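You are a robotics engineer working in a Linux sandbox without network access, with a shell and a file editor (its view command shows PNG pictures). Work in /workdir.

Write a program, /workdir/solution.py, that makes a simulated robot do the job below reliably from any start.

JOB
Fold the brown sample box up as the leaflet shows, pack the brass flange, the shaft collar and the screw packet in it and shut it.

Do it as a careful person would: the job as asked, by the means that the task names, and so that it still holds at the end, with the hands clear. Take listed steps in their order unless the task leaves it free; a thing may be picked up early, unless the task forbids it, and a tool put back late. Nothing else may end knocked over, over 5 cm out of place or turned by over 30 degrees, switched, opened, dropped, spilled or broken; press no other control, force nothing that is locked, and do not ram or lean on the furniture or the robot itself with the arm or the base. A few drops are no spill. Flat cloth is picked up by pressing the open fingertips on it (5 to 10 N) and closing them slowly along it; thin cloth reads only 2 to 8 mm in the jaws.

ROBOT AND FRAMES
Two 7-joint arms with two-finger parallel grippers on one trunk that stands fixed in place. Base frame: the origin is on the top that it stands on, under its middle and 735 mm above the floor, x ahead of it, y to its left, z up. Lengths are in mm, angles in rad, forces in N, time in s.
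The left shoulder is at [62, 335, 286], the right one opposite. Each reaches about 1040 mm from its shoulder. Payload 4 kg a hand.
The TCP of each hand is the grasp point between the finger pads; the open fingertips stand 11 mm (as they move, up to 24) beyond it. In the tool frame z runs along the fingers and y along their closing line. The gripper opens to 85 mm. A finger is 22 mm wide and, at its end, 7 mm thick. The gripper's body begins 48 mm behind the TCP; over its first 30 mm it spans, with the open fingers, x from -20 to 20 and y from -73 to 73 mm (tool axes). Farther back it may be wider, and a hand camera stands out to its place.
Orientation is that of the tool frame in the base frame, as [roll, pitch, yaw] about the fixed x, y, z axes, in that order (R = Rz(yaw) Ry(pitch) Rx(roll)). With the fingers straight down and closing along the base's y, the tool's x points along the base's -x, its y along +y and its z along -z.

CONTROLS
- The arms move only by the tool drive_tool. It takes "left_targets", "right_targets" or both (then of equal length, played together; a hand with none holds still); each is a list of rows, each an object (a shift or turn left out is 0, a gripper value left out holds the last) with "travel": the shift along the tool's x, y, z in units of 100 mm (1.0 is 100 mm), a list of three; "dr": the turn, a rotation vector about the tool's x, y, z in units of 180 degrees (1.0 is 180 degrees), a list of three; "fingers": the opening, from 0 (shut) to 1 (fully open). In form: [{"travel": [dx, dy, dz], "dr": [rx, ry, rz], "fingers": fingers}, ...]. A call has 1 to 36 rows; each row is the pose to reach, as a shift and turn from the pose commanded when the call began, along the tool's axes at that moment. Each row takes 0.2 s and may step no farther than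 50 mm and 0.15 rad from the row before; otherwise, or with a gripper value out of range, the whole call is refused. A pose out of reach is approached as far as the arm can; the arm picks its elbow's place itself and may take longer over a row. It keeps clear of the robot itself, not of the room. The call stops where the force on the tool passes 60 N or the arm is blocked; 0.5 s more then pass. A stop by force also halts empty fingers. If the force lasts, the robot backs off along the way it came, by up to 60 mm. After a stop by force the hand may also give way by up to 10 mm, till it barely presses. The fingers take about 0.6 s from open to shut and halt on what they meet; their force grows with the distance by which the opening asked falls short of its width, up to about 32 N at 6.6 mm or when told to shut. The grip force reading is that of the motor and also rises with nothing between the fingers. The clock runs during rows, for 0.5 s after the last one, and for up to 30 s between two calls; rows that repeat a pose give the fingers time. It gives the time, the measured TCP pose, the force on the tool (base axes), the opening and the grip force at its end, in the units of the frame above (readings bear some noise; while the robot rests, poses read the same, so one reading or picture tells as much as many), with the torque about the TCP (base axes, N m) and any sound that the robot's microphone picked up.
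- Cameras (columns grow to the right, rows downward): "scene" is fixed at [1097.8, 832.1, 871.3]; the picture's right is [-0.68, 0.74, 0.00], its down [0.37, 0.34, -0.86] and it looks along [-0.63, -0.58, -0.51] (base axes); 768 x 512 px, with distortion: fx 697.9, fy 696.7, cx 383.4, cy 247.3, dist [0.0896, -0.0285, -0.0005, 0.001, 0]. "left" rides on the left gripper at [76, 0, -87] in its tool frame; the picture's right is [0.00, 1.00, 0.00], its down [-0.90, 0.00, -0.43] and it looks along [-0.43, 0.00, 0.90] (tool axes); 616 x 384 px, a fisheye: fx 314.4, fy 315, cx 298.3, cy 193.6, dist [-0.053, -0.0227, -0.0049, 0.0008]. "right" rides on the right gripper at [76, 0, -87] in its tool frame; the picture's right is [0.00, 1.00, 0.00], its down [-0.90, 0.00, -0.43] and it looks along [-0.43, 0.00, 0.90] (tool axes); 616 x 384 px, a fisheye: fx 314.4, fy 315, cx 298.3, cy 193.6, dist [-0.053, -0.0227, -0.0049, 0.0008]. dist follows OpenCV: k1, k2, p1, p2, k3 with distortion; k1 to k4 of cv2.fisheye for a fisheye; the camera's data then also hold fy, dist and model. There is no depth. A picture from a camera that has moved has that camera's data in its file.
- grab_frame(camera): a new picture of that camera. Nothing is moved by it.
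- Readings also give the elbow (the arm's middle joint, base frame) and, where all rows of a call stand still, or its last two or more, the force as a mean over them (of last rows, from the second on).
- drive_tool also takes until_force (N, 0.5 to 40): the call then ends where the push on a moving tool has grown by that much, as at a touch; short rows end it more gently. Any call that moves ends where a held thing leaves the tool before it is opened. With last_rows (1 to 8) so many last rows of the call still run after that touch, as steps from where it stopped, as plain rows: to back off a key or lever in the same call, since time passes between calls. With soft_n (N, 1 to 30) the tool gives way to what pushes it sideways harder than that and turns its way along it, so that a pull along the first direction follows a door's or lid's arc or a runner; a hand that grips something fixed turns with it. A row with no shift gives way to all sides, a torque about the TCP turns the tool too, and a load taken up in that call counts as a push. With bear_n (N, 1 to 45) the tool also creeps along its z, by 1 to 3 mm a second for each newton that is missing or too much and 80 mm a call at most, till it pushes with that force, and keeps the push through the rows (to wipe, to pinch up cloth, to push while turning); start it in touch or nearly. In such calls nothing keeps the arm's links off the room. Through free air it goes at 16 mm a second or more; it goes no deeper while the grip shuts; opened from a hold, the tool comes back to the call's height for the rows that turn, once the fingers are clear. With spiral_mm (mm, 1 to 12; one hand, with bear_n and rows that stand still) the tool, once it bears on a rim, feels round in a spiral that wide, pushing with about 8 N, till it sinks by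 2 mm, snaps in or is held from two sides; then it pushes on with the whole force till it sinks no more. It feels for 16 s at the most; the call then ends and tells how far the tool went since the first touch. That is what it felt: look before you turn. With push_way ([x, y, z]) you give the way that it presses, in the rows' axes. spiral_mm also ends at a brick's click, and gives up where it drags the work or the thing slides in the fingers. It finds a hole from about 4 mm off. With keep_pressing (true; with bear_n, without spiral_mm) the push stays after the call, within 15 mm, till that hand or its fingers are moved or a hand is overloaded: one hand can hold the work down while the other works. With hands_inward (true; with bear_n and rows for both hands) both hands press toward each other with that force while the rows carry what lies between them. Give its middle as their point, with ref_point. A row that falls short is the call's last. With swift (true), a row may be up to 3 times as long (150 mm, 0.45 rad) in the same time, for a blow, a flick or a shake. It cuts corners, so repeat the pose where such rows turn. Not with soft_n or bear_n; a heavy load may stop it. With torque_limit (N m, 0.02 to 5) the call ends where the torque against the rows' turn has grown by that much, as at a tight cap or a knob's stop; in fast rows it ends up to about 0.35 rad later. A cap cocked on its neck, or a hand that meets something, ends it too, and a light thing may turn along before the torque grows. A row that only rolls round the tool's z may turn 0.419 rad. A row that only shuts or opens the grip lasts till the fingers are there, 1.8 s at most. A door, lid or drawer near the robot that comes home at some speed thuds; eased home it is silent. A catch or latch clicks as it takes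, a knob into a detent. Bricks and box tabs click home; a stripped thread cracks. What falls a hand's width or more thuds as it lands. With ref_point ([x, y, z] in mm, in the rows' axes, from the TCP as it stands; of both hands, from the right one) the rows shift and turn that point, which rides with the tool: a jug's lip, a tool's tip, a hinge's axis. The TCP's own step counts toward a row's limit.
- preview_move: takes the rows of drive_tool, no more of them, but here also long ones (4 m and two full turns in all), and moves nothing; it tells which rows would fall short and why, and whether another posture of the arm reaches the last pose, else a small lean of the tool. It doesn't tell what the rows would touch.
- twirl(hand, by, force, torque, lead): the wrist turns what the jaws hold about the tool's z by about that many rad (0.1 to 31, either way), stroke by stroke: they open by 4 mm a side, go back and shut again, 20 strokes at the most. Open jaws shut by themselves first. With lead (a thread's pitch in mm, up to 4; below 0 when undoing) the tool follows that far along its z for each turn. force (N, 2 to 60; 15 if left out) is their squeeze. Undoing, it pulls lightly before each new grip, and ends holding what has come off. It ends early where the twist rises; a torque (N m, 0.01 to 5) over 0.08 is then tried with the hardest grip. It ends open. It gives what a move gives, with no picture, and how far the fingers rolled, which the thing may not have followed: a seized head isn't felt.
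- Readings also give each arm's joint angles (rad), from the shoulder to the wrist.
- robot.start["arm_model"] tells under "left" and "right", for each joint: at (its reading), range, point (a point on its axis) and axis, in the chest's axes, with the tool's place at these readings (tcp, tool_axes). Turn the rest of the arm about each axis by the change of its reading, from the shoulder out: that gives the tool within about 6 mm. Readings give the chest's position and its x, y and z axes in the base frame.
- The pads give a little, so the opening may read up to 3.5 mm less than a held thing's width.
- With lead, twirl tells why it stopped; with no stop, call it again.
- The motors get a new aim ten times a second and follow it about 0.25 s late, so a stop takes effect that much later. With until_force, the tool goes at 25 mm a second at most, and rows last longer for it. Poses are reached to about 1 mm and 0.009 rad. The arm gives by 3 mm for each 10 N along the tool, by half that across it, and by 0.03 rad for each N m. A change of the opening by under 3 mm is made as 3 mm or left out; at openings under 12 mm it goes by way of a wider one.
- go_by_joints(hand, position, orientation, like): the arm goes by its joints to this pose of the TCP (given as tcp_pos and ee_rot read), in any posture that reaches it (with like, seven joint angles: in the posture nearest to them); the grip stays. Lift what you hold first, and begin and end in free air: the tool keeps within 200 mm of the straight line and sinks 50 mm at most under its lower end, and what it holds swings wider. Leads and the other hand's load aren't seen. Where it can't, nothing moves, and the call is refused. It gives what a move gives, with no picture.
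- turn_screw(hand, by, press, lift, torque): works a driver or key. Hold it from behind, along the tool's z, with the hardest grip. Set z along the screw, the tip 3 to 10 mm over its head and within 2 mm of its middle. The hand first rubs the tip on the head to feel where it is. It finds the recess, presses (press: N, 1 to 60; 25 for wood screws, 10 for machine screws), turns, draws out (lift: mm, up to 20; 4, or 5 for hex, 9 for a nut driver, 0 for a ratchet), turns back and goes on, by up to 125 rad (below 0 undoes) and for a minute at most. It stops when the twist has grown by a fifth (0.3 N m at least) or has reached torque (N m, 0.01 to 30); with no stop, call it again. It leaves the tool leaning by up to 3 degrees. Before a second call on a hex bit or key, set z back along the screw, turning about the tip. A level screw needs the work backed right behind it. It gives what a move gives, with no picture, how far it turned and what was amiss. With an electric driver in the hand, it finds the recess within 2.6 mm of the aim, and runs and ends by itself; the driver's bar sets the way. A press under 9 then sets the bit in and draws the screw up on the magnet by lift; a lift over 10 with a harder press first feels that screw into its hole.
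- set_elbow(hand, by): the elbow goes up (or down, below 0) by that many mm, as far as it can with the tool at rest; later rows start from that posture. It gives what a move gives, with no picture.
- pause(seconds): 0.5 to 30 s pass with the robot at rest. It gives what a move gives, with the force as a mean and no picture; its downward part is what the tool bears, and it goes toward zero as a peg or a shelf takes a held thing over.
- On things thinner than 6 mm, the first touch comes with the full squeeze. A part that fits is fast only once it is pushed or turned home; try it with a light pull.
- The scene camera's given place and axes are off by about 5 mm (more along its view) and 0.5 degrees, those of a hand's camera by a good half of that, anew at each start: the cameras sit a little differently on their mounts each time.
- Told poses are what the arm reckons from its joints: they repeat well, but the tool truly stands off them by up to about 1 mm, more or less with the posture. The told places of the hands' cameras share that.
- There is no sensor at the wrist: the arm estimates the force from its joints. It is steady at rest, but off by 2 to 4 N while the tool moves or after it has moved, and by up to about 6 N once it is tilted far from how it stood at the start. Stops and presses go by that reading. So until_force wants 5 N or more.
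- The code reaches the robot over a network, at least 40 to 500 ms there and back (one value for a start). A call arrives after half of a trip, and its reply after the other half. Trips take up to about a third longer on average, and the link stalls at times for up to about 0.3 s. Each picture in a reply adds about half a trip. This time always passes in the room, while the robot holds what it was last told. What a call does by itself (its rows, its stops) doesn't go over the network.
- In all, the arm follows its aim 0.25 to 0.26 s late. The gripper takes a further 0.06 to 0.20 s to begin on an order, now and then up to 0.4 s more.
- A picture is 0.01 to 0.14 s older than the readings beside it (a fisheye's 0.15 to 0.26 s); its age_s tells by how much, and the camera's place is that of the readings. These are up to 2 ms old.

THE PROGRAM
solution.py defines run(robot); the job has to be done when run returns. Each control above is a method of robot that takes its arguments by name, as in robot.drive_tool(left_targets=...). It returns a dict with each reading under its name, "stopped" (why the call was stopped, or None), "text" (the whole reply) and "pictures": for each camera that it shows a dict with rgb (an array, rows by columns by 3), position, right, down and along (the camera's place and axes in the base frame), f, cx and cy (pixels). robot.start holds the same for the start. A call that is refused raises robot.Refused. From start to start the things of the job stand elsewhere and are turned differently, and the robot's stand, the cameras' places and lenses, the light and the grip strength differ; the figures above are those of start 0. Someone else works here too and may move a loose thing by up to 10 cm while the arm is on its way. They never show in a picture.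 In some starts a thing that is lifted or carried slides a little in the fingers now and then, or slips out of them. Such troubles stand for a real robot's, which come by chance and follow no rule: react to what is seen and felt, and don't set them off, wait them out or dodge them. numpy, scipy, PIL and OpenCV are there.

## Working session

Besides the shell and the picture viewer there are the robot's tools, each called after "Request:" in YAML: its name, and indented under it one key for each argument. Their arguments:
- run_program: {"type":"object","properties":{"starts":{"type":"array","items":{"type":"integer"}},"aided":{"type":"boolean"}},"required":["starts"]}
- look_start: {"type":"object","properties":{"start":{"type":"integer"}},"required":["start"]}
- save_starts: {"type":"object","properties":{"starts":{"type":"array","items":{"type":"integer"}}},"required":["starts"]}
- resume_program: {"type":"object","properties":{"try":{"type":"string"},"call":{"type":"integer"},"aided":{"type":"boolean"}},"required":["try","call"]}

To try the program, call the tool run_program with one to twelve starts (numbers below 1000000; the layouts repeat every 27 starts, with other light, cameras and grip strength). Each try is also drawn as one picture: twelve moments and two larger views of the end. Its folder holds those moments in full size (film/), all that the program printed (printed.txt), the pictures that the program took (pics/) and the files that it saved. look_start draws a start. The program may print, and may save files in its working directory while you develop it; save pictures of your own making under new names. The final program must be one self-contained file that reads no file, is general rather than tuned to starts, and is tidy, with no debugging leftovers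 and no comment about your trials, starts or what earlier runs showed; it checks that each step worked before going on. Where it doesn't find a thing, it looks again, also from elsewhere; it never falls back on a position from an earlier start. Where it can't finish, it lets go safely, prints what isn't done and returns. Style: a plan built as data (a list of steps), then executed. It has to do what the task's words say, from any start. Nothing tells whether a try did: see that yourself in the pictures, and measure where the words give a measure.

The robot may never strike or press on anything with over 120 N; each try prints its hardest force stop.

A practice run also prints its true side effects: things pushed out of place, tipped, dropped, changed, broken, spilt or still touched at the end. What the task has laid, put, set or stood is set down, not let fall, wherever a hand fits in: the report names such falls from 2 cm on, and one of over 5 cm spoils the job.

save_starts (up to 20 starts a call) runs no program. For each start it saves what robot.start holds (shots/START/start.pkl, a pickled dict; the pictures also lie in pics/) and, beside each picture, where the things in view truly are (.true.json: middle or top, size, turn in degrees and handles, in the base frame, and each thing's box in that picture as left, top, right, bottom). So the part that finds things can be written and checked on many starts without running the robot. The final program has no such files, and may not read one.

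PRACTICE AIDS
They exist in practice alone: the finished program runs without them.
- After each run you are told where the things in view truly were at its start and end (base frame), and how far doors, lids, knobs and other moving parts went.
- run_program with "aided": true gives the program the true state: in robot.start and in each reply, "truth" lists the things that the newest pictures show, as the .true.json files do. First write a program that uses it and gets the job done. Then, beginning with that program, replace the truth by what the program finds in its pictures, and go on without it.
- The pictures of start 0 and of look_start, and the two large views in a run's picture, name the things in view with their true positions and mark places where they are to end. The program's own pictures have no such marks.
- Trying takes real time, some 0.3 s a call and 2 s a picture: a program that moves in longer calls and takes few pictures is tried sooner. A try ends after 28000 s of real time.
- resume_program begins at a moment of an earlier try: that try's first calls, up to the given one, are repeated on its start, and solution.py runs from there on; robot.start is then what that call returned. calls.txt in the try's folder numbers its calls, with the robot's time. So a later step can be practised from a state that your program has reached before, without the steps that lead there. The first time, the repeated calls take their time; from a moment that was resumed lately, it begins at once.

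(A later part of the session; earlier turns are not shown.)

```bash
cd /workdir; ls; ls src my; wc -l src/*.py; cat src/a_head.py src/b_arm.py
```

```text
my
pics
runs
shots
solution.py
src
start0
my:
a.png
b.png
cam.py
clear.py
e1.py
e10.py
e11.py
e12.py
e13.py
e14.py
e15.py
e16.py
e17.py
e18.py
e19.py
e2.py
e20.py
e21.py
e22.py
e23.py
e3.py
e4.py
e5.py
e6.py
e7.py
e8.py
e9.py
kin.py
l.sh
last.sh
ld.py
leaf1.png
lg.sh
lib0.py
m1.png
m2.png
m3.png
mk.sh
mock.py
mont.py
off.py
ops.py
patch.py
sum.sh
t1.py
t10.py
t11.py
t12.py
t2.py
t3.py
t4.py
t5.py
t6.py
t7.py
t8.py
t9.py
top.py
vw.py

src:
a_head.py
b_arm.py
c_box.py
d_folds.py
dev.py
e_see.py
f_room.py
g_plan.py
h_job.py
i_run.py
s1.py
x1.py
  114 src/a_head.py
  105 src/b_arm.py
   78 src/c_box.py
  211 src/d_folds.py
  135 src/dev.py
  278 src/e_see.py
  265 src/f_room.py
  144 src/g_plan.py
  400 src/h_job.py
   22 src/i_run.py
   12 src/s1.py
    8 src/x1.py
 1772 total
"""Fold the brown sample box, pack the flange, the collar and the screw packet, and shut it.

Lengths are in mm, angles in degrees. The box frame has its origin under the middle of the box's
floor, x toward one side wall and y toward the lid. Every fold is written down as hand strokes in
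that frame; the box is then placed where both arms can make these strokes.
"""
import re
from collections import namedtuple
from itertools import product, takewhile

import cv2
import numpy as np
from scipy import ndimage, sparse
from scipy.optimize import least_squares
from scipy.sparse.csgraph import dijkstra
from scipy.spatial.transform import Rotation

HANDS = ("left", "right")
OTHER = {"left": "right", "right": "left"}
SIDE = {"left": 1, "right": -1}
UP = np.array([0.0, 0.0, 1.0])


class Trouble(Exception):
    """Something did not go as meant; the step may be tried again."""


# ---------------------------------------------------------------------------------- geometry

Pose = namedtuple("Pose", "p R gap")  # TCP, tool axes, opening of the fingers


def sin(deg):
    return np.sin(np.radians(deg))


def cos(deg):
    return np.cos(np.radians(deg))


def wrap(deg):
    return (deg + 180) % 360 - 180


def heading(deg):
    return np.stack([cos(deg), sin(deg), np.zeros_like(deg, float)], -1)


def azimuth(v):
    return np.degrees(np.arctan2(v[..., 1], v[..., 0]))


def dot(a, b):
    return np.einsum("...i,...i->...", a, b)


def norm(v):
    return np.sqrt(dot(v, v))


def turn(vector):
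    """Rotation matrix of a rotation vector in degrees."""
    return Rotation.from_rotvec(np.radians(vector)).as_matrix()


def placed(points, place):
    """Box-frame points (n, 3) in the base frame, for one place (x, y, yaw) or an array of them."""
    place = np.asarray(place, float)
    yaw = place[..., 2]
    axes = np.stack([heading(yaw), heading(yaw + 90), UP + 0 * place, place * (1, 1, 0)], -2)
    return np.c_[points, np.ones(len(points))] @ axes


def at_height(points, z):
    return np.concatenate([points[..., :2], np.full(points.shape[:-1] + (1,), float(z))], -1)


def carried(pose, place):
    """A box-frame pose in the base frame."""
    return Pose(placed([pose.p], place)[0], turn(UP * place[2]) @ pose.R, pose.gap)


def aim(camera, toward=0.0, lean=0.0):
    """Tool axes with the fingers down, the camera to one side and the wrist leaning to another."""
    upright = np.column_stack([heading(camera), heading(camera - 90), -UP])
    return turn(heading(toward + 90) * lean) @ upright


def finger_reach(gap):
    """How far the fingertips stand beyond the TCP."""
    return 24 - 13 * (gap / 85) ** 2.2


def tip(x, y, z, R, edge=(0, 0), gap=0.0):
    """The pose that puts a point of the fingertips' end plane (edge: its tool x, y) at x, y, z."""
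    return Pose(np.array([x, y, z], float) - R @ [edge[0], edge[1], finger_reach(gap)], R, gap)


def raised(pose, by):
    return pose._replace(p=pose.p + UP * by)


def tip_of(pose):
    return pose.p + pose.R[:, 2] * finger_reach(pose.gap)


def mirrored(pose):
    flip = np.diag([-1.0, 1, 1])
    return Pose(flip @ pose.p, flip @ pose.R @ np.diag([1.0, -1, 1]), pose.gap)


def grid(*axes):
    return np.stack(np.meshgrid(*axes, indexing="ij"), -1).astype(float)


# -------------------------------------------------------------------------------------- arms

SHOULDER = {"left": np.array([60.0, 330, 286]), "right": np.array([60.0, -330, 286])}
UPPER_ARM, FOREARM, WRIST_TO_TCP, LINK = 421.0, 314.0, 309.5, 52.0
NEAREST_WRIST, FARTHEST_WRIST, MOST_ROLL = 252.0, 700.0, 155.0
OVERHEAD = 320.0  # a hand this high passes over everything on the table


def wrist_of(pose):
    return pose.p - WRIST_TO_TCP * pose.R[:, 2]


def forearm_of(hand, wrist):
    """Direction from the raised elbow to the wrist, and the elbow's axis."""
    span = wrist - SHOULDER[hand]
    length = norm(span)
    bend = np.arccos(np.clip((FOREARM**2 + length**2 - UPPER_ARM**2) / (2 * FOREARM * length), -1, 1))
    slope = (np.arcsin(span[..., 2] / length) - bend)[..., None]
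    return np.cos(slope) * heading(azimuth(span)) + np.sin(slope) * UP, heading(azimuth(span) + 90)


def least_radius(wrist_height):
    """How far out a wrist this high must be for the upper arm to lean forward."""
    under_elbow = SHOULDER["left"][2] + UPPER_ARM - 3 - wrist_height
    return 46 + np.sqrt(np.maximum(FOREARM**2 - under_elbow**2, 0))


def reach_margin(hand, wrist, camera, fingers):
    """How far (about in mm) the arm stays from its limits; camera, fingers: the tool's x and z."""
    span = wrist - SHOULDER[hand]
    length = norm(span)
    along, axis = forearm_of(hand, wrist)
    outward = np.cross(along, axis)
    straight = camera - (dot(camera, along) / (1 + dot(fingers, along)))[..., None] * (along + fingers)
    twist = np.degrees(np.arctan2(dot(straight, axis), dot(straight, outward)))
    bend = np.degrees(np.arccos(np.clip(dot(fingers, along), -1, 1)))
    swivel = np.degrees(np.arctan2(-dot(fingers, axis), np.abs(dot(fingers, outward))))
    roll = np.maximum(np.abs(twist), np.abs(twist - swivel * np.minimum(1, bend / 20)))
    return np.min([length - NEAREST_WRIST, FARTHEST_WRIST - length, MOST_ROLL - roll, 108 - bend,
                   160 - np.abs(azimuth(span)), norm(span[..., :2]) - least_radius(wrist[..., 2]) + 15], 0)


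def hand_balls(pose):
    """Balls (x, y, z, radius) that cover the hand up to the wrist."""
    half, end = pose.gap / 2, finger_reach(pose.gap)
    balls = [(0, 0, -62, 26), (0, 0, -105, 39), (0, 0, -150, 41), (0, 0, -200, 41), (0, 0, -250, 44),
             (0, 0, -WRIST_TO_TCP, 58), (-40, 0, -101, 23), (80, 0, -101, 26), (48, 0, -112, 15)]
    for s in (-1, 1):
        balls += [(0, s * (half + 3), end - 8, 10), (0, s * (half + 4), end - 25, 12),
                  (0, s * (half + 13), end - 46, 20), (0, s * (41 + half / 4), -50, 24),
                  (57, s * 22, -153, 26)]
    balls = np.array(balls, float)
    balls[:, :3] = pose.p + balls[:, :3] @ pose.R.T
    return balls


def arm_balls(hand, pose):
    wrist = wrist_of(pose)
    elbow = wrist - FOREARM * forearm_of(hand, wrist)[0]
    links = np.r_[np.linspace(wrist, elbow, 7)[1:], np.linspace(elbow, SHOULDER[hand], 8)[1:-1]]
    return np.r_[hand_balls(pose), np.c_[links, np.full(len(links), LINK)]]


def ball_gap(a, b):
    return (norm(a[:, None, :3] - b[:, :3]) - a[:, None, 3] - b[:, 3]).min()


def posture(hand, pose):
    """A pose as the wrist's x and y from the shoulder, the TCP's z, the roll and two leans."""
    span = wrist_of(pose) - SHOULDER[hand]
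    tilt = np.cross(-UP, pose.R[:, 2])
    tilt *= np.degrees(np.arccos(np.clip(-pose.R[2, 2], -1, 1))) / max(norm(tilt), 1e-9)
    camera = azimuth((turn(-tilt) @ pose.R)[:, 0])
    return np.r_[span[:2], pose.p[2], wrap(camera - azimuth(span)), (turn(-UP * camera) @ tilt)[:2]]


def posed(hand, numbers, gap, radius=280):
    """The pose of a posture, with the wrist kept at least radius off the shoulder."""
    R = turn(UP * (azimuth(numbers) + numbers[3])) @ turn([*numbers[4:], 0]) @ aim(0)
    radius = max(norm(numbers[:2]), radius, least_radius(numbers[2] - WRIST_TO_TCP * R[2, 2]))
    wrist = SHOULDER[hand] + radius * heading(azimuth(numbers))
    return Pose(at_height(wrist + WRIST_TO_TCP * R[:, 2], numbers[2]), R, gap)


def glide(hand, start, goal):
    """Poses from start to goal that keep the wrist off the shoulder and never wind it up."""
    a, b = posture(hand, start), posture(hand, goal)
    swing, radius = azimuth(b) - azimuth(a), min(norm(a[:2]), norm(b[:2]), 280)
    length = max(norm((b - a)[:3]) + abs(swing), 5.6 * (abs(swing + b[3] - a[3]) + norm((b - a)[4:])))
    return [posed(hand, row, goal.gap, radius) for row in np.linspace(a, b, int(length / 42) + 2)[1:-1]] + [goal]


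def upright(hand, bearing, z, roll, radius=0):
    """A pose with open fingers pointing down, at this bearing from the shoulder."""
    radius = max(radius, least_radius(z + WRIST_TO_TCP))
    return Pose(at_height(SHOULDER[hand] + radius * heading(bearing), z), aim(bearing + roll), 85.0)


def bearing_of(hand, pose):
    return azimuth(wrist_of(pose) - SHOULDER[hand])


def roll_of(hand, pose):
    return wrap(azimuth(pose.R[:, 0]) - bearing_of(hand, pose))
```

```bash
cd /workdir; cat src/c_box.py src/d_folds.py
```

```text
# ----------------------------------------------------------------------------------- the box

Panel = namedtuple("Panel", "parent hinge out outline")  # out: the way it lies from its crease


def strip(y0, y1, half0, half1):
    return [(-half0, y0), (half0, y0), (half1, y1), (-half1, y1)]


def box_panels():
    panels = {
        "floor": Panel(None, (0, 0), 0, strip(-61.5, 61.5, 76.5, 76.5)),
        "front wall": Panel("floor", (0, -61.5), -90, strip(-61.5, -106.5, 76.5, 76.5)),
        "wall top": Panel("front wall", (0, -106.5), -90, strip(-106.5, -113, 74, 74)),
        "inner wall": Panel("wall top", (0, -113), -90, strip(-113, -157, 73, 72)),
        "back wall": Panel("floor", (0, 61.5), 90, strip(61.5, 106.5, 76.5, 76.5)),
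        "lid": Panel("back wall", (0, 106.5), 90, strip(106.5, 219.5, 72.5, 72.5)),
        "lid flap": Panel("lid", (0, 219.5), 90, strip(219.5, 257, 66.5, 56)),
    }
    paired = {
        "side": Panel("floor", (76.5, 0), 0, [(76.5, -58.5), (121, -58.5), (121, 58.5), (76.5, 58.5)]),
        "front ear": Panel("side", (99, -58.5), -90,
                           [(79.5, -58.5), (119.5, -58.5), (119.5, -99), (109.5, -117), (79.5, -117)]),
        "back ear": Panel("side", (99, 58.5), 90,
                          [(79.5, 58.5), (119.5, 58.5), (119.5, 93), (109.5, 111), (79.5, 111)]),
        "lid wing": Panel("lid", (72.5, 176), 0, [(72.5, 113), (80, 115), (92, 126), (102, 140),
                                                  (109, 154), (109, 198), (72.5, 213)]),
        "tab": Panel("inner wall", (41, -157), -90, [(25, -157), (58, -157), (58, -160), (25, -160)]),
    }
    for (side, s), (name, p) in product((("right ", 1), ("left ", -1)), paired.items()):
        panels[side + name] = Panel(side + p.parent if p.parent in paired else p.parent,
                                    (s * p.hinge[0], p.hinge[1]), p.out if s > 0 else 180 - p.out,
                                    [(s * x, y) for x, y in p.outline])
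    return panels


PANELS = box_panels()
CARD = 3.0


def panel_frames(angles):
    """For each panel, the matrix (3, 4) that takes its flat points to their folded places."""
    frames = {}
    for name, panel in PANELS.items():
        own = np.eye(4)
        if angles.get(name):
            pivot = np.array([*panel.hinge, CARD / 2])
            own[:3, :3] = turn(heading(panel.out - 90) * angles[name])
            own[:3, 3] = pivot - own[:3, :3] @ pivot
        frames[name] = frames[panel.parent] @ own if panel.parent else own[:3]
    return frames


def part_way(old, new, part):
    return {name: old.get(name, 0) + (angle - old.get(name, 0)) * part for name, angle in new.items()}


def rim(name, spacing, z):
    """Points round a flat panel (homogeneous), and the directions of the edges they lie on."""
    corners = np.array(PANELS[name].outline, float)
    points, ways = [], []
    for a, b in zip(corners, np.roll(corners, -1, 0)):
        count = int(norm(b - a) / spacing + 0.5)
        points += [[*(a + (b - a) * (i + 0.5) / count), z, 1] for i in range(count)]
        ways += [[*(b - a) / norm(b - a), 0, 0]] * count
    return np.reshape(points, (-1, 4)), np.reshape(ways, (-1, 4))


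def slab(name):
    return np.array([(x, y, z, 1) for x, y in PANELS[name].outline for z in (0, CARD)])


def box_points(angles, spacing=28):
    """A sparse cloud over the edges of all panels, in the box frame."""
    return np.vstack([np.r_[slab(name)[::2], rim(name, spacing, 0)[0]] @ frame.T
                      for name, frame in panel_frames(angles).items()])


# --------------------------------------------------------------------------------- the folds

# role: "hold" or "work"; press: N that the hand keeps bearing down with; dwell: s of rest after it
Stroke = namedtuple("Stroke", "role poses step press dwell", defaults=(46.0, 0, 0))
# ways: alternative lists of strokes; angles: what creases rest at afterwards; least: what will do
Fold = namedtuple("Fold", "name ways angles least")
# how far a holding fingertip must stay from the wall that its hand leans over, by the camera's side
WALL_ROOM = {90: 64, -90: 64, 180: 42}


def swung(hinge, out, angle, radius, off):
    """The point of a panel at this angle that lies radius from the crease and off its middle."""
    along, up = radius * cos(angle) - off * sin(angle), radius * sin(angle) + off * cos(angle)
    return np.array([*hinge, CARD / 2]) + along * heading(out) + up * UP


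def poses_of(way, role):
    return [pose for stroke in way if stroke.role == role for pose in stroke.poses]


def flipped(way):
    return [stroke._replace(poses=[mirrored(pose) for pose in stroke.poses]) for stroke in way]


def usable(ways):
    """Those ways in which the working hand stays off the holding one."""
    def apart(way):
        holder = next(hand_balls(stroke.poses[-1]) for stroke in way if stroke.press)
        return all(ball_gap(holder, hand_balls(pose)) > 0 for pose in poses_of(way, "work"))

    return [way for way in ways if apart(way)]


def corner_drop(R):
    """How far the lowest corner of the shut fingertips lies under their middle."""
    return 11 * abs(R[2, 0]) + 7 * abs(R[2, 1])


def held(x, y, z, R, work, edge=(0, 0), force=30):
    """The working strokes, with the other hand pressing the box down at x, y, z meanwhile."""
    near = tip(x, y, z + 5 + corner_drop(R), R, edge)
    return [Stroke("hold", [raised(near, by) for by in (88, 50, 22, 8, 2, 0)], press=force), *work,
            Stroke("hold", [raised(near, 10), raised(near, 88)])]


def landing(at, hover=100):
    """Down to the table, ever more slowly; at(z) gives the pose."""
    return Stroke("work", [at(z) for z in (hover, 40, 12, 4, 1.5, -0.7)])


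def crease_ways(hinge, out, length, peak, dwell, across, aside):
    """Catch a flat panel by its edge, roll it up and over to peak, so that it rests upright.

    The holding hand keeps off a wall that stands across mm from the crease; where it turns its
    broad side to that, it stands aside of the working one. Both hands may lean along the crease.
    """
    radius, ways = length - 6.5, []
    for tilt, camera in product((0, 13, -13), (90, -90, 180)):
        lean = turn(heading(out) * tilt)
        R = lean @ aim(out)

        def at(angle, radius, off):
            return tip(*swung(hinge, out, angle, radius, off) + UP * 7 * abs(sin(tilt)), R, (-11, 0))

        work = [landing(lambda z: at(0, length + 8, z - CARD / 2)),
                Stroke("work", [at(0, radius, -2.2)], step=3),
                Stroke("work", [at(a, radius, -2) for a in range(6, 91, 6)]),
                Stroke("work", [at(a, radius - 2, -1.5) for a in np.linspace(103, peak, 6)], dwell=dwell),
                Stroke("work", [at(a, radius - 2, -1.5) for a in np.linspace(peak - 12, 62, 7)]
                       + [at(0, radius, 65), at(0, radius, 100)])]
        spot = np.array([*hinge, CARD]) - (across - WALL_ROOM[camera]) * heading(out)
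        spot += aside * sin(camera) * heading(out + 90)
        ways.append(held(*spot, lean @ aim(out + camera, out + 180, 17), work))
    return usable(ways)


def ear_ways(end):
    """Sweep an ear of the right side inward, then squeeze it against that side; end: its y sign."""
    ways = []
    for camera, holder_camera, tilt in product((-90, 90), (180, 90, -90), (0, 13, -13)):
        R = aim(camera)

        def at(x, y, z, gap):
            return tip(x + gap / 2, end * y, z, R, gap=gap)

        def swept(angle):
            along, across = heading(angle + 90)[:2], heading(angle)[:2]
            corners = np.array([(0, 11), (0, -11), (-7, 11), (-7, -11), (-13, 8), (-13, -8)])
            depth = -corners @ across
            touch = np.average(corners, 0, np.exp(depth - depth.max()))
            x, y = ((76.5, 58.5) + (44 - max(0, angle - 60) / 10 - touch @ along) * along
                    + (CARD / 2 + depth.max()) * across)
            return at(x, y, np.interp(angle, (-10, 20), (5, 9)), 51 * np.clip((angle - 30) / 60, 0, 1))

        work = [Stroke("work", [at(140, 86, z, 0) for z in (100, 60, 30, 12, 6)] + [swept(-40), swept(-25)]),
                Stroke("work", [swept(angle) for angle in (-15, -10, -5, 0, 5, 10, 15, *range(20, 131, 10))]),
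                Stroke("work", [at(66, 34.5, 10, 12)] * 4),
                Stroke("work", [at(58, 34.5, 10, 20)] * 2 + [at(55, 34.5, z, 20) for z in (30, 45, 60, 100)])]
        holder = turn(heading(0) * tilt) @ aim(holder_camera, 180, 17)
        ways.append(held(WALL_ROOM[holder_camera] - 76.5, 0, CARD, holder, work, force=15))
    return usable(ways)


def front_held(work, cameras):
    return usable([held(WALL_ROOM[camera] - 76.5, 26, CARD, aim(camera, 170, 18), work) for camera in cameras])


def front_wall_ways():
    """Roll the inner wall up by its edge, pinch it and draw the front wall upright by it."""
    def edge(angle, radius, off=-2.2):
        return tip(*swung((42, -110), -90, angle, radius, off), aim(-90), (-11, 0))

    def pinch(y, z, gap):
        return tip(35, y + gap / 2, z, aim(0), gap=gap)

    def drawn(angle, gap=0):
        return pinch(-61 - 45 * cos(angle) - gap / 2, 24.5 + 45 * sin(angle), gap)

    work = [landing(lambda z: edge(0, 57, z - CARD / 2)),
            Stroke("work", [edge(0, 47)], step=3),
            Stroke("work", [edge(a, max(43, 47 - a / 5)) for a in range(7, 71, 7)]),
            Stroke("work", [edge(70, 66), edge(0, 50, 80), pinch(-166, 75, 60), pinch(-166, 20, 60),
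                            pinch(-166, 8, 60)]),
            Stroke("work", [pinch(-150, 14, 55), pinch(-138, 22, 48), pinch(-124, 30, 36),
                            pinch(-110, 34, 22)] + [pinch(-107, 34, 0)] * 3),
            Stroke("work", [drawn(a) for a in (20, 30, 40, 50, 60, 70, 80, 90, 93)], dwell=20),
            Stroke("work", [drawn(a) for a in (90, 80, 70, 60)] + [drawn(60, 20)] * 3
                   + [pinch(-100, 125, 30)])]
    ways = front_held(work, (90, -90, 180))
    return ways + [flipped(way) for way in ways]


def inner_wall_ways():
    """Push the inner wall over and down and close the fingers on both walls.

    The other hand then presses on top, while the fingers work the tabs to and fro over their slots.
    """
    def at(y, z, gap, lean=0):
        """y, z: the inner fingertip."""
        return tip(50, y, z, aim(0, -90, lean), (0, -gap / 2), gap)

    def pinch(gap, z=9):
        return [at(gap / 2 - 58.5, z, gap)] * 3

    over = [[(-125, 125, 0, 25)] + [(y, 64, 0, 25) for y in (-120, -100, -82, -64, -47)],
            [(-47, 64, gap, 25) for gap in (14, 28, 42, 48)],
            [(-45, 60, 45, 28), (-39, 55, 37, 30), (-32, 51, 32, 25)],
            [(-31, 46, 32, 22), (-32, 40, 29.5, 14)],
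            [(-35, 33, 26, 6), (-40, 27, 21, 0)]]
    work = [Stroke("work", [at(*row) for row in part]) for part in over]
    work += [Stroke("work", [at(-46, 23, 15), at(-53, 21, 7), *pinch(0, 21)]),
             Stroke("work", [at(-47, 21, 18)] * 2 + [at(-47, 9, 18)]),
             Stroke("work", pinch(0))]
    feeling = [Stroke("work", pinch(13) * 2),
               Stroke("work", [at(y, 9, 16) for y in np.linspace(-50, -57, 14)]),
               *[Stroke("work", pinch(gap)) for gap in (0, 12, 0, 14)]]
    ways = []
    for way in front_held(work, (90, -90)):
        R = turn(heading(90) * -6) @ way[0].poses[0].R
        top = [tip(-48, -58, z, R) for z in (90, 62, 56, 53)]
        ways.append([*way, Stroke("hold", top, press=45), *feeling,
                     Stroke("work", [*pinch(26), *pinch(26, 100)]), Stroke("hold", [raised(top[0], 10)])])
    return ways + [flipped(way) for way in ways]


def lid_ways():
    """Crease the lid, push the back wall up and tip the lid shut.

    The holding finger leans on the front wall so that the flap slides down it into the box.
    """
    R = aim(-90, 0, 15)

    def at(y, z):
        return tip(30, y, z + 1.8, R, (11, 0))

    def lid(angle, radius, off=-2):
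        return at(*swung((0, 106.5), 90, angle, radius, off)[1:])

    work = [Stroke("work", [at(242, 100), at(242, 40), at(242, 12), at(238, 4), at(232, 1.5), at(226, 0)]),
            Stroke("work", [lid(0, 114, -1.5), lid(1.5, 111.5)]
                   + [lid(a, 111) for a in (4, 8, 14, 20, 30, 40, 50, 60, 70, 80, 90, 97)], dwell=10),
            Stroke("work", [lid(a, 111.5) for a in (85, 70, 55, 45)] + [at(215, 70), at(215, 5)]),
            Stroke("work", [at(170, 5), at(140, 9), at(120, 12), at(109, 12)]
                   + [at(58 + 45 * cos(a), 12 + 45 * sin(a)) for a in range(10, 71, 10)]
                   + [at(65, 55), at(58, 54), at(52, 54)], dwell=10),
            Stroke("work", [at(48, 70), at(30, 90), at(8, 92), at(2, 80), at(-4, 70), at(-8, 60), at(-10, 52),
                            at(-10, 47), at(-10, 44)], dwell=10),
            Stroke("work", [at(-10, 60), at(20, 130)])]
    ways = [held(-40, -52.8, 50, aim(-90, -90, 20), work, (-11, 0), 25)]
    return ways + [flipped(way) for way in ways]


def both_sides(name, ways, angles, least):
    return [Fold(side + name, own_ways, {side + part: angle for part, angle in angles.items()}, {side + name: least})
            for side, own_ways in (("right ", ways), ("left ", [flipped(way) for way in ways]))]


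FOLDS = [
    *both_sides("side", crease_ways((76.5, 0), 0, 44.5, 161, 25, 153, 44),
                {"side": 92, "front ear": -28, "back ear": -28}, 87),
    *both_sides("front ear", ear_ways(-1), {"front ear": 89}, 70),
    *both_sides("back ear", ear_ways(1), {"back ear": 89}, 70),
    Fold("front wall", front_wall_ways(), {"front wall": 51, "wall top": 15, "inner wall": 12}, {"front wall": 35}),
    Fold("inner wall", inner_wall_ways(), {"front wall": 90, "wall top": 92, "inner wall": 88},
         {"front wall": 84, "inner wall": 75}),
    *both_sides("lid wing", crease_ways((72.5, 172), 0, 36.5, 171, 1, 153, 40), {"lid wing": 94}, 86),
    Fold("lid flap", crease_ways((0, 219.5), 90, 37.5, 140, 0, 160, 0), {"lid flap": 77}, {"lid flap": 62}),
    Fold("lid", lid_ways(), {"back wall": 87, "lid": 91, "lid flap": 88}, {"back wall": 80, "lid": 84}),
]
TRAY_FOLDS = 8  # these make the open tray; the others shut it
```

```bash
cd /workdir; cat src/e_see.py
```

```text
# ------------------------------------------------------------------------------------ seeing

def robot_balls():
    """Balls over the parts of the robot that stand still: the arms' bases and the camera pole."""
    balls = [(*SHOULDER[hand][:2], z, 50 if z < 240 else 62) for hand in HANDS for z in range(0, 301, 30)]
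    balls += [(0, 0, z, 48) for z in (0, 25)] + [(x, 0, 88, 29) for x in range(-60, 41, 20)]
    balls += [(-0.3 * (z - 90), 0, z, 22) for z in range(110, 600, 30)]
    return np.array(balls, float)


ROBOT = robot_balls()
NEAR_TABLE = at_height(grid(np.arange(0, 281, 10), np.arange(-550, 551, 10)), 0)
PALE_GREEN = (-0.08, -0.07, 5.1)  # about log(red / green), log(blue / green) and log(green) of the table


def table_cells(size):
    return grid(np.arange(-200, 600, size), np.arange(-700, 700, size))


def ring_mean(image, inner, outer):
    distance = norm(grid(*[np.arange(-outer, outer + 1)] * 2))
    kernel = ((distance >= inner) & (distance <= outer)).astype("f4")
    return cv2.filter2D(image.astype("f4"), -1, kernel / kernel.sum())


class View:
    """One picture, with its colours taken relative to the table's."""

    def __init__(self, camera, picture, mounts, in_the_way):
        self.camera, self.picture, self.mounts, self.in_the_way = camera, picture, mounts, in_the_way
        light = np.log(cv2.GaussianBlur(picture["rgb"].astype("f4"), (0, 0), 0.7) + 4)
        self.colour = np.dstack([light[..., 0] - light[..., 1], light[..., 2] - light[..., 1], light[..., 1]])
        spots = self.colours(NEAR_TABLE)[:, self.open_to(NEAR_TABLE)].T
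        bare = spots[(spots[:, 0] < 0.12) & (spots[:, 2] > 3.7)]
        self.colour -= np.median(bare, 0) if len(bare) > 50 else np.float32(PALE_GREEN)

    def eye(self, mount=None):
        """The camera's place and axes, corrected for how it sits on its mount."""
        mount = self.mounts[self.camera] if mount is None else mount
        axes = np.column_stack([self.picture[key] for key in ("right", "down", "along")])
        return self.picture["position"] + axes @ mount[:3], axes @ turn(mount[3:])

    def colours(self, points):
        """Warmth, blueness and brightness at points (rows, columns, 3); NaN outside the picture."""
        position, axes = self.eye()
        x, y, z = np.moveaxis((points - position) @ axes, -1, 0)
        off_axis = np.hypot(x, y) + 1e-9
        angle, k = np.arctan2(off_axis, z), self.picture["dist"]
        if self.picture["model"] == "fisheye":
            spread, seen = angle * np.polyval([*k[::-1], 1], angle**2), angle < 1.03
        else:
            slope = np.tan(np.minimum(angle, 0.8))
            spread, seen = slope * np.polyval([k[4], k[1], k[0], 1], slope**2), angle < 0.8
        u = np.where(seen, self.picture["cx"] + self.picture["f"] * spread * x / off_axis, -9)
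        v = self.picture["cy"] + self.picture["fy"] * spread * y / off_axis
        found = cv2.remap(self.colour, u.astype("f4"), v.astype("f4"), cv2.INTER_LINEAR,
                          borderValue=(np.nan,) * 3)
        return np.moveaxis(found, -1, 0)

    def open_to(self, points):
        """Which points are not hidden behind the robot."""
        position = self.eye()[0]
        rays = points - position
        length = norm(rays)[..., None]
        centres, radii = self.in_the_way[:, :3] - position, self.in_the_way[:, 3]
        along = rays @ centres.T / length
        hit = (norm(centres)**2 - along**2 < radii**2) & (along > 0) & (along < length + radii)
        return ~hit[..., norm(centres) > radii + 12].any(-1)

    def pixel_size(self, points):
        return norm(points - self.eye()[0]) / self.picture["f"]


def is_table(colours):
    warm, blue, bright = colours
    return (np.abs(warm) < 0.065) & (np.abs(blue) < 0.09) & (bright > -1.3)


def is_card(colours):
    warm, blue, bright = colours
    return (warm > 0.19) & (warm < 0.7) & (blue < -0.12) & (blue > -0.1 - 1.3 * warm) & (bright > -1.5)


def cast(points, eye):
    """Where points appear on the table top, seen from eye."""
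    stretch = eye[2] / np.maximum(eye[2] - points[..., 2:], 0.15 * eye[2])
    return eye[:2] + (points[..., :2] - eye[:2]) * stretch


def in_box_frame(point, place):
    return turn(-UP * place[2]) @ (point - [place[0], place[1], 0])


def silhouette(frames, eye, size):
    """The box's image on the table top as a square mask round the box frame's origin."""
    mask = np.zeros((int(800 / size),) * 2, np.uint8)
    for name, frame in frames.items():
        corners = (cast(slab(name) @ frame.T, eye)[:, ::-1] + 400) / size
        cv2.fillConvexPoly(mask, cv2.convexHull((corners * 16).round().astype("i4")), 1, shift=4)
    return mask


def search_box(views, angles, around, shift, swing):
    """The place, within shift mm and swing degrees of around, where card and table fit best."""
    size, half = 4, 100
    span = np.arange(-half - shift // size, half + shift // size) * size
    cells = at_height(grid(around[0] + span, around[1] + span), 0)
    yaws = around[2] + np.arange(-swing, swing + 1, 4.0)
    scores = 0
    for view in views:
        colours = view.colours(cells)
        card, table = is_card(colours).astype("f4"), is_table(colours).astype("f4")
        evidence = card * (cv2.dilate(table, np.ones((25, 25))) + 0.3) - table * 1.3
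        layers = []
        for yaw in yaws:
            eye = in_box_frame(view.eye()[0], (*around[:2], yaw))
            mask = silhouette(panel_frames(angles), eye, size)
            mask = cv2.warpAffine(mask, cv2.getRotationMatrix2D((half, half), yaw, 1), mask.shape)
            pattern = 2.0 * mask - cv2.dilate(mask, np.ones((15, 15)))
            layers.append(cv2.matchTemplate(evidence, pattern.astype("f4"), cv2.TM_CCORR))
        scores = scores + np.array(layers)
    k, i, j = np.unravel_index(np.argmax(scores), scores.shape)
    return np.array([around[0] + span[i + half], around[1] + span[j + half], yaws[k]])


RIMS = {name: [np.vstack(part) for part in zip(rim(name, 6, 0), rim(name, 6, CARD))] for name in PANELS}
Edges = namedtuple("Edges", "view panel point normal ray weight missed")


def find_edges(view, place, angles, reach):
    """Along the box's expected outline: where card truly gives way to table, within reach mm."""
    position, axes = view.eye()
    frames, eye = panel_frames(angles), in_box_frame(position, place)
    mask = silhouette(frames, eye, 0.5)
    panel = np.concatenate([np.full(len(RIMS[name][0]), i) for i, name in enumerate(frames)])
    flat, way = (np.vstack([RIMS[name][k] for name in frames]) for k in (0, 1))
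    matrices = np.array(list(frames.values()))[panel]
    spot, ahead = (cast(np.einsum("nij,nj->ni", matrices, p), eye) for p in (flat, flat + way))
    normal = (ahead - spot)[:, ::-1] * (1, -1) / np.maximum(norm(ahead - spot), 1e-6)[:, None]

    def covered(offset):
        i, j = np.clip((spot + normal * offset + 400) * 2, 0, 1599).round().astype(int).T
        return mask[i, j] > 0

    normal[covered(1.0)] *= -1
    keep = covered(-1.0) & covered(-3) & ~covered(0.8) & ~covered(3) & ~covered(6)
    panel, flat, normal = panel[keep], flat[keep], placed(at_height(normal[keep], 0), (0, 0, place[2]))
    spot = placed(at_height(spot[keep], 0), place)
    pixel = np.maximum(view.pixel_size(spot), 0.5)
    steps = np.arange(-60, 61)
    offsets = steps * pixel[:, None] / 2
    colours = view.colours(spot[:, None] + normal[:, None] * offsets[..., None])
    card, table = (ndimage.uniform_filter1d(test(colours).astype(float), 5) for test in (is_card, is_table))
    fit = (np.roll(card, 5, 1) > 0.7) & (np.roll(table, -6, 1) > 0.7) & (np.abs(steps) < 50)
    fit &= np.abs(offsets) <= reach
    fall = np.nan_to_num(np.roll(colours[0], 2, 1) - np.roll(colours[0], -2, 1))
    best = np.argmax(np.where(fit, fall + 1 - 0.05 * np.abs(offsets) / reach, 0), 1).clip(9, 111)
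    profile = np.take_along_axis(colours[0], best[:, None] + np.arange(-7, 8), 1)
    inside, outside = profile[:, :3].mean(1), profile[:, -3:].mean(1)
    found = fit.any(1) & (inside - outside > 0.15)
    share = ((profile[:, 2:-2] - outside[:, None]) / np.maximum(inside - outside, 0.1)[:, None]).clip(0, 1)
    edge = spot + normal * ((steps[best] - 5.5 + share.sum(1)) * pixel / 2)[:, None]
    missed = ~found & ((table[:, 53] > 0.7) | ((card[:, 67] > 0.7) & (colours[2, :, 67] > -0.3)))
    return Edges(view, panel[found], flat[found], normal[found, :2], ((edge - position) @ axes)[found],
                 1 / (0.5 + pixel[found]), panel[missed])


Fit = namedtuple("Fit", "place angles found missed spread")


def fit_box(views, place, angles, reaches=(12, 5, 3), calibrate=()):
    """Fit the box's place and the bent creases, and if asked the mounts of cameras, to its outline."""
    bent = [name for name, angle in angles.items() if angle]
    first = np.r_[place, [angles[name] for name in bent], np.zeros(6 * len(calibrate))]
    leeway = np.r_[100, 100, 30, [1.5] * len(bent), [1, 1, 1, 0.1, 0.1, 0.1] * len(calibrate)]

    def unpack(x):
        mounts = x[3 + len(bent):].reshape(-1, 6)
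        return x[:3], {**angles, **dict(zip(bent, x[3:]))}, dict(zip(calibrate, mounts))

    def errors(x):
        place, angles, mounts = unpack(x)
        matrices, parts = np.array(list(panel_frames(angles).values())), []
        for e in edges:
            position, axes = e.view.eye(mounts.get(e.view.camera))
            model = cast(placed(np.einsum("nij,nj->ni", matrices[e.panel], e.point), place), position)
            rays = e.ray @ axes.T
            seen = position[:2] - rays[:, :2] * position[2] / rays[:, 2:]
            off = ((seen - model) * e.normal).sum(1) * e.weight
            parts.append(off / (1 + (off / 0.8)**2)**0.3)
        return np.r_[np.concatenate(parts), (x - first) / leeway]

    x = first
    for reach in reaches:
        edges = [find_edges(view, *unpack(x)[:2], reach) for view in views]
        result = least_squares(errors, x, x_scale=leeway.clip(0, 1), max_nfev=12)
        x = result.x
        views[0].mounts.update(unpack(x)[2])
    spread = np.sqrt(np.diag(np.linalg.inv(result.jac.T @ result.jac)))[:3] * (1, 1, 3)
    edges = [find_edges(view, *unpack(x)[:2], 2.5) for view in views]
    return Fit(*unpack(x)[:2], np.concatenate([e.panel for e in edges]),
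               np.concatenate([e.missed for e in edges]), spread.max())


def search_shape(views, place, angles, old, new):
    """The angles, for creases that were to go from old to new, at which the box covers the most card."""
    size, seen = 1.6, []
    cells = at_height(grid(*[np.arange(-400, 400, size)] * 2), 0)
    for view in views:
        colours = view.colours(placed(cells.reshape(-1, 3), place).reshape(cells.shape))
        seen.append((in_box_frame(view.eye()[0], place), is_card(colours).astype(int) - is_table(colours)))

    def score(trial):
        frames = panel_frames({**angles, **trial})
        return (sum(evidence[silhouette(frames, eye, size) > 0].sum() for eye, evidence in seen)
                - sum(abs(trial[name] - new[name]) for name in new))

    first = next(iter(new))
    best = max(({**part_way(old, new, other), first: part_way(old, new, part)[first]}
                for part in np.linspace(0, 1.1, 23) for other in ((0, 0.4, 0.7, 1, 1.3, 1.6) if len(new) > 1 else (1,))),
               key=score)
    for name in [*new] * min(2, len(new)):
        best = max(({**best, name: best[name] + change} for change in range(-30, 31, 3)), key=score)
    return {**angles, **best}


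def fit_fold(views, place, angles, old, new):
    """Like fit_box, for a box whose creases may be anywhere between old and new."""
    fit = fit_box(views, place, {**angles, **new})
    return fit_box(views, fit.place, search_shape(views, fit.place, angles, old, new)) if new else fit


def sound(fit):
    return len(fit.found) >= 30 and len(fit.missed) < 0.25 * len(fit.found) and fit.spread < 0.8


def item_marks(name, colours):
    """How well each spot of a top view with 2 mm cells looks like the middle of this item."""
    warm, blue, bright = colours
    if name == "brass flange":
        gold = (warm > 0.15) & (blue < -0.25 - warm)
        return ring_mean(gold, 4, 9) - ring_mean(gold, 14, 17)
    if name == "screw packet":
        green = packet_mask(colours)
        return ring_mean(green, 0, 12) - ring_mean(green, 19, 23)
    steel = (warm > -0.03) & (warm < 0.2) & (blue > -0.09) & ~(is_table(colours) & (bright < 0.25))
    bright = np.nan_to_num(bright)
    bore = (ring_mean(bright, 6, 9) - ring_mean(bright, 0, 3)) / 0.4
    ground = 1.6 * ring_mean(is_table(colours) | is_card(colours), 14, 17)
    return (ring_mean(steel, 6, 9) - ring_mean(steel, 14, 17)) * bore.clip(0, 1) * ground.clip(0, 1)


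def packet_mask(colours):
    green = ((colours[0] < -0.16) & (colours[1] < 0.1)).astype(np.uint8)
    return cv2.morphologyEx(green, cv2.MORPH_CLOSE, cv2.getStructuringElement(cv2.MORPH_ELLIPSE, (19, 19)))


def find_item(name, views, cells, floor=0.0):
    """The place (x, y, yaw of its width) of an item among cells (2 mm apart), or None."""
    cells = at_height(cells, floor + (8 if name == "brass flange" else 15))
    total, weights, tops = 0, 1e-9, []
    for view in views:
        tops.append(view.colours(cells))
        visible = np.kron(view.open_to(cells[::4, ::4]), np.ones((4, 4)))[:cells.shape[0], :cells.shape[1]]
        weight = (ring_mean(visible * np.isfinite(tops[-1][0]), 0, 10) > 0.8) / view.pixel_size(cells)**3
        total, weights = total + weight * item_marks(name, tops[-1]), weights + weight
    marks = cv2.GaussianBlur(total / weights, (0, 0), 1.5)
    best = np.unravel_index(np.argmax(marks), marks.shape)
    if marks[best] < 0.35:
        return None
    if name != "screw packet":
        return np.r_[cells[best][:2], 0]
    labels = ndimage.label(packet_mask(max(tops, key=lambda top: item_marks(name, top)[best])))[0]
    blob = cells[labels == labels[best]][:, :2].astype("f4")
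    middle, (length, width), yaw = cv2.minAreaRect(blob)
    return np.r_[middle, yaw + 90 * (width < length)]
```

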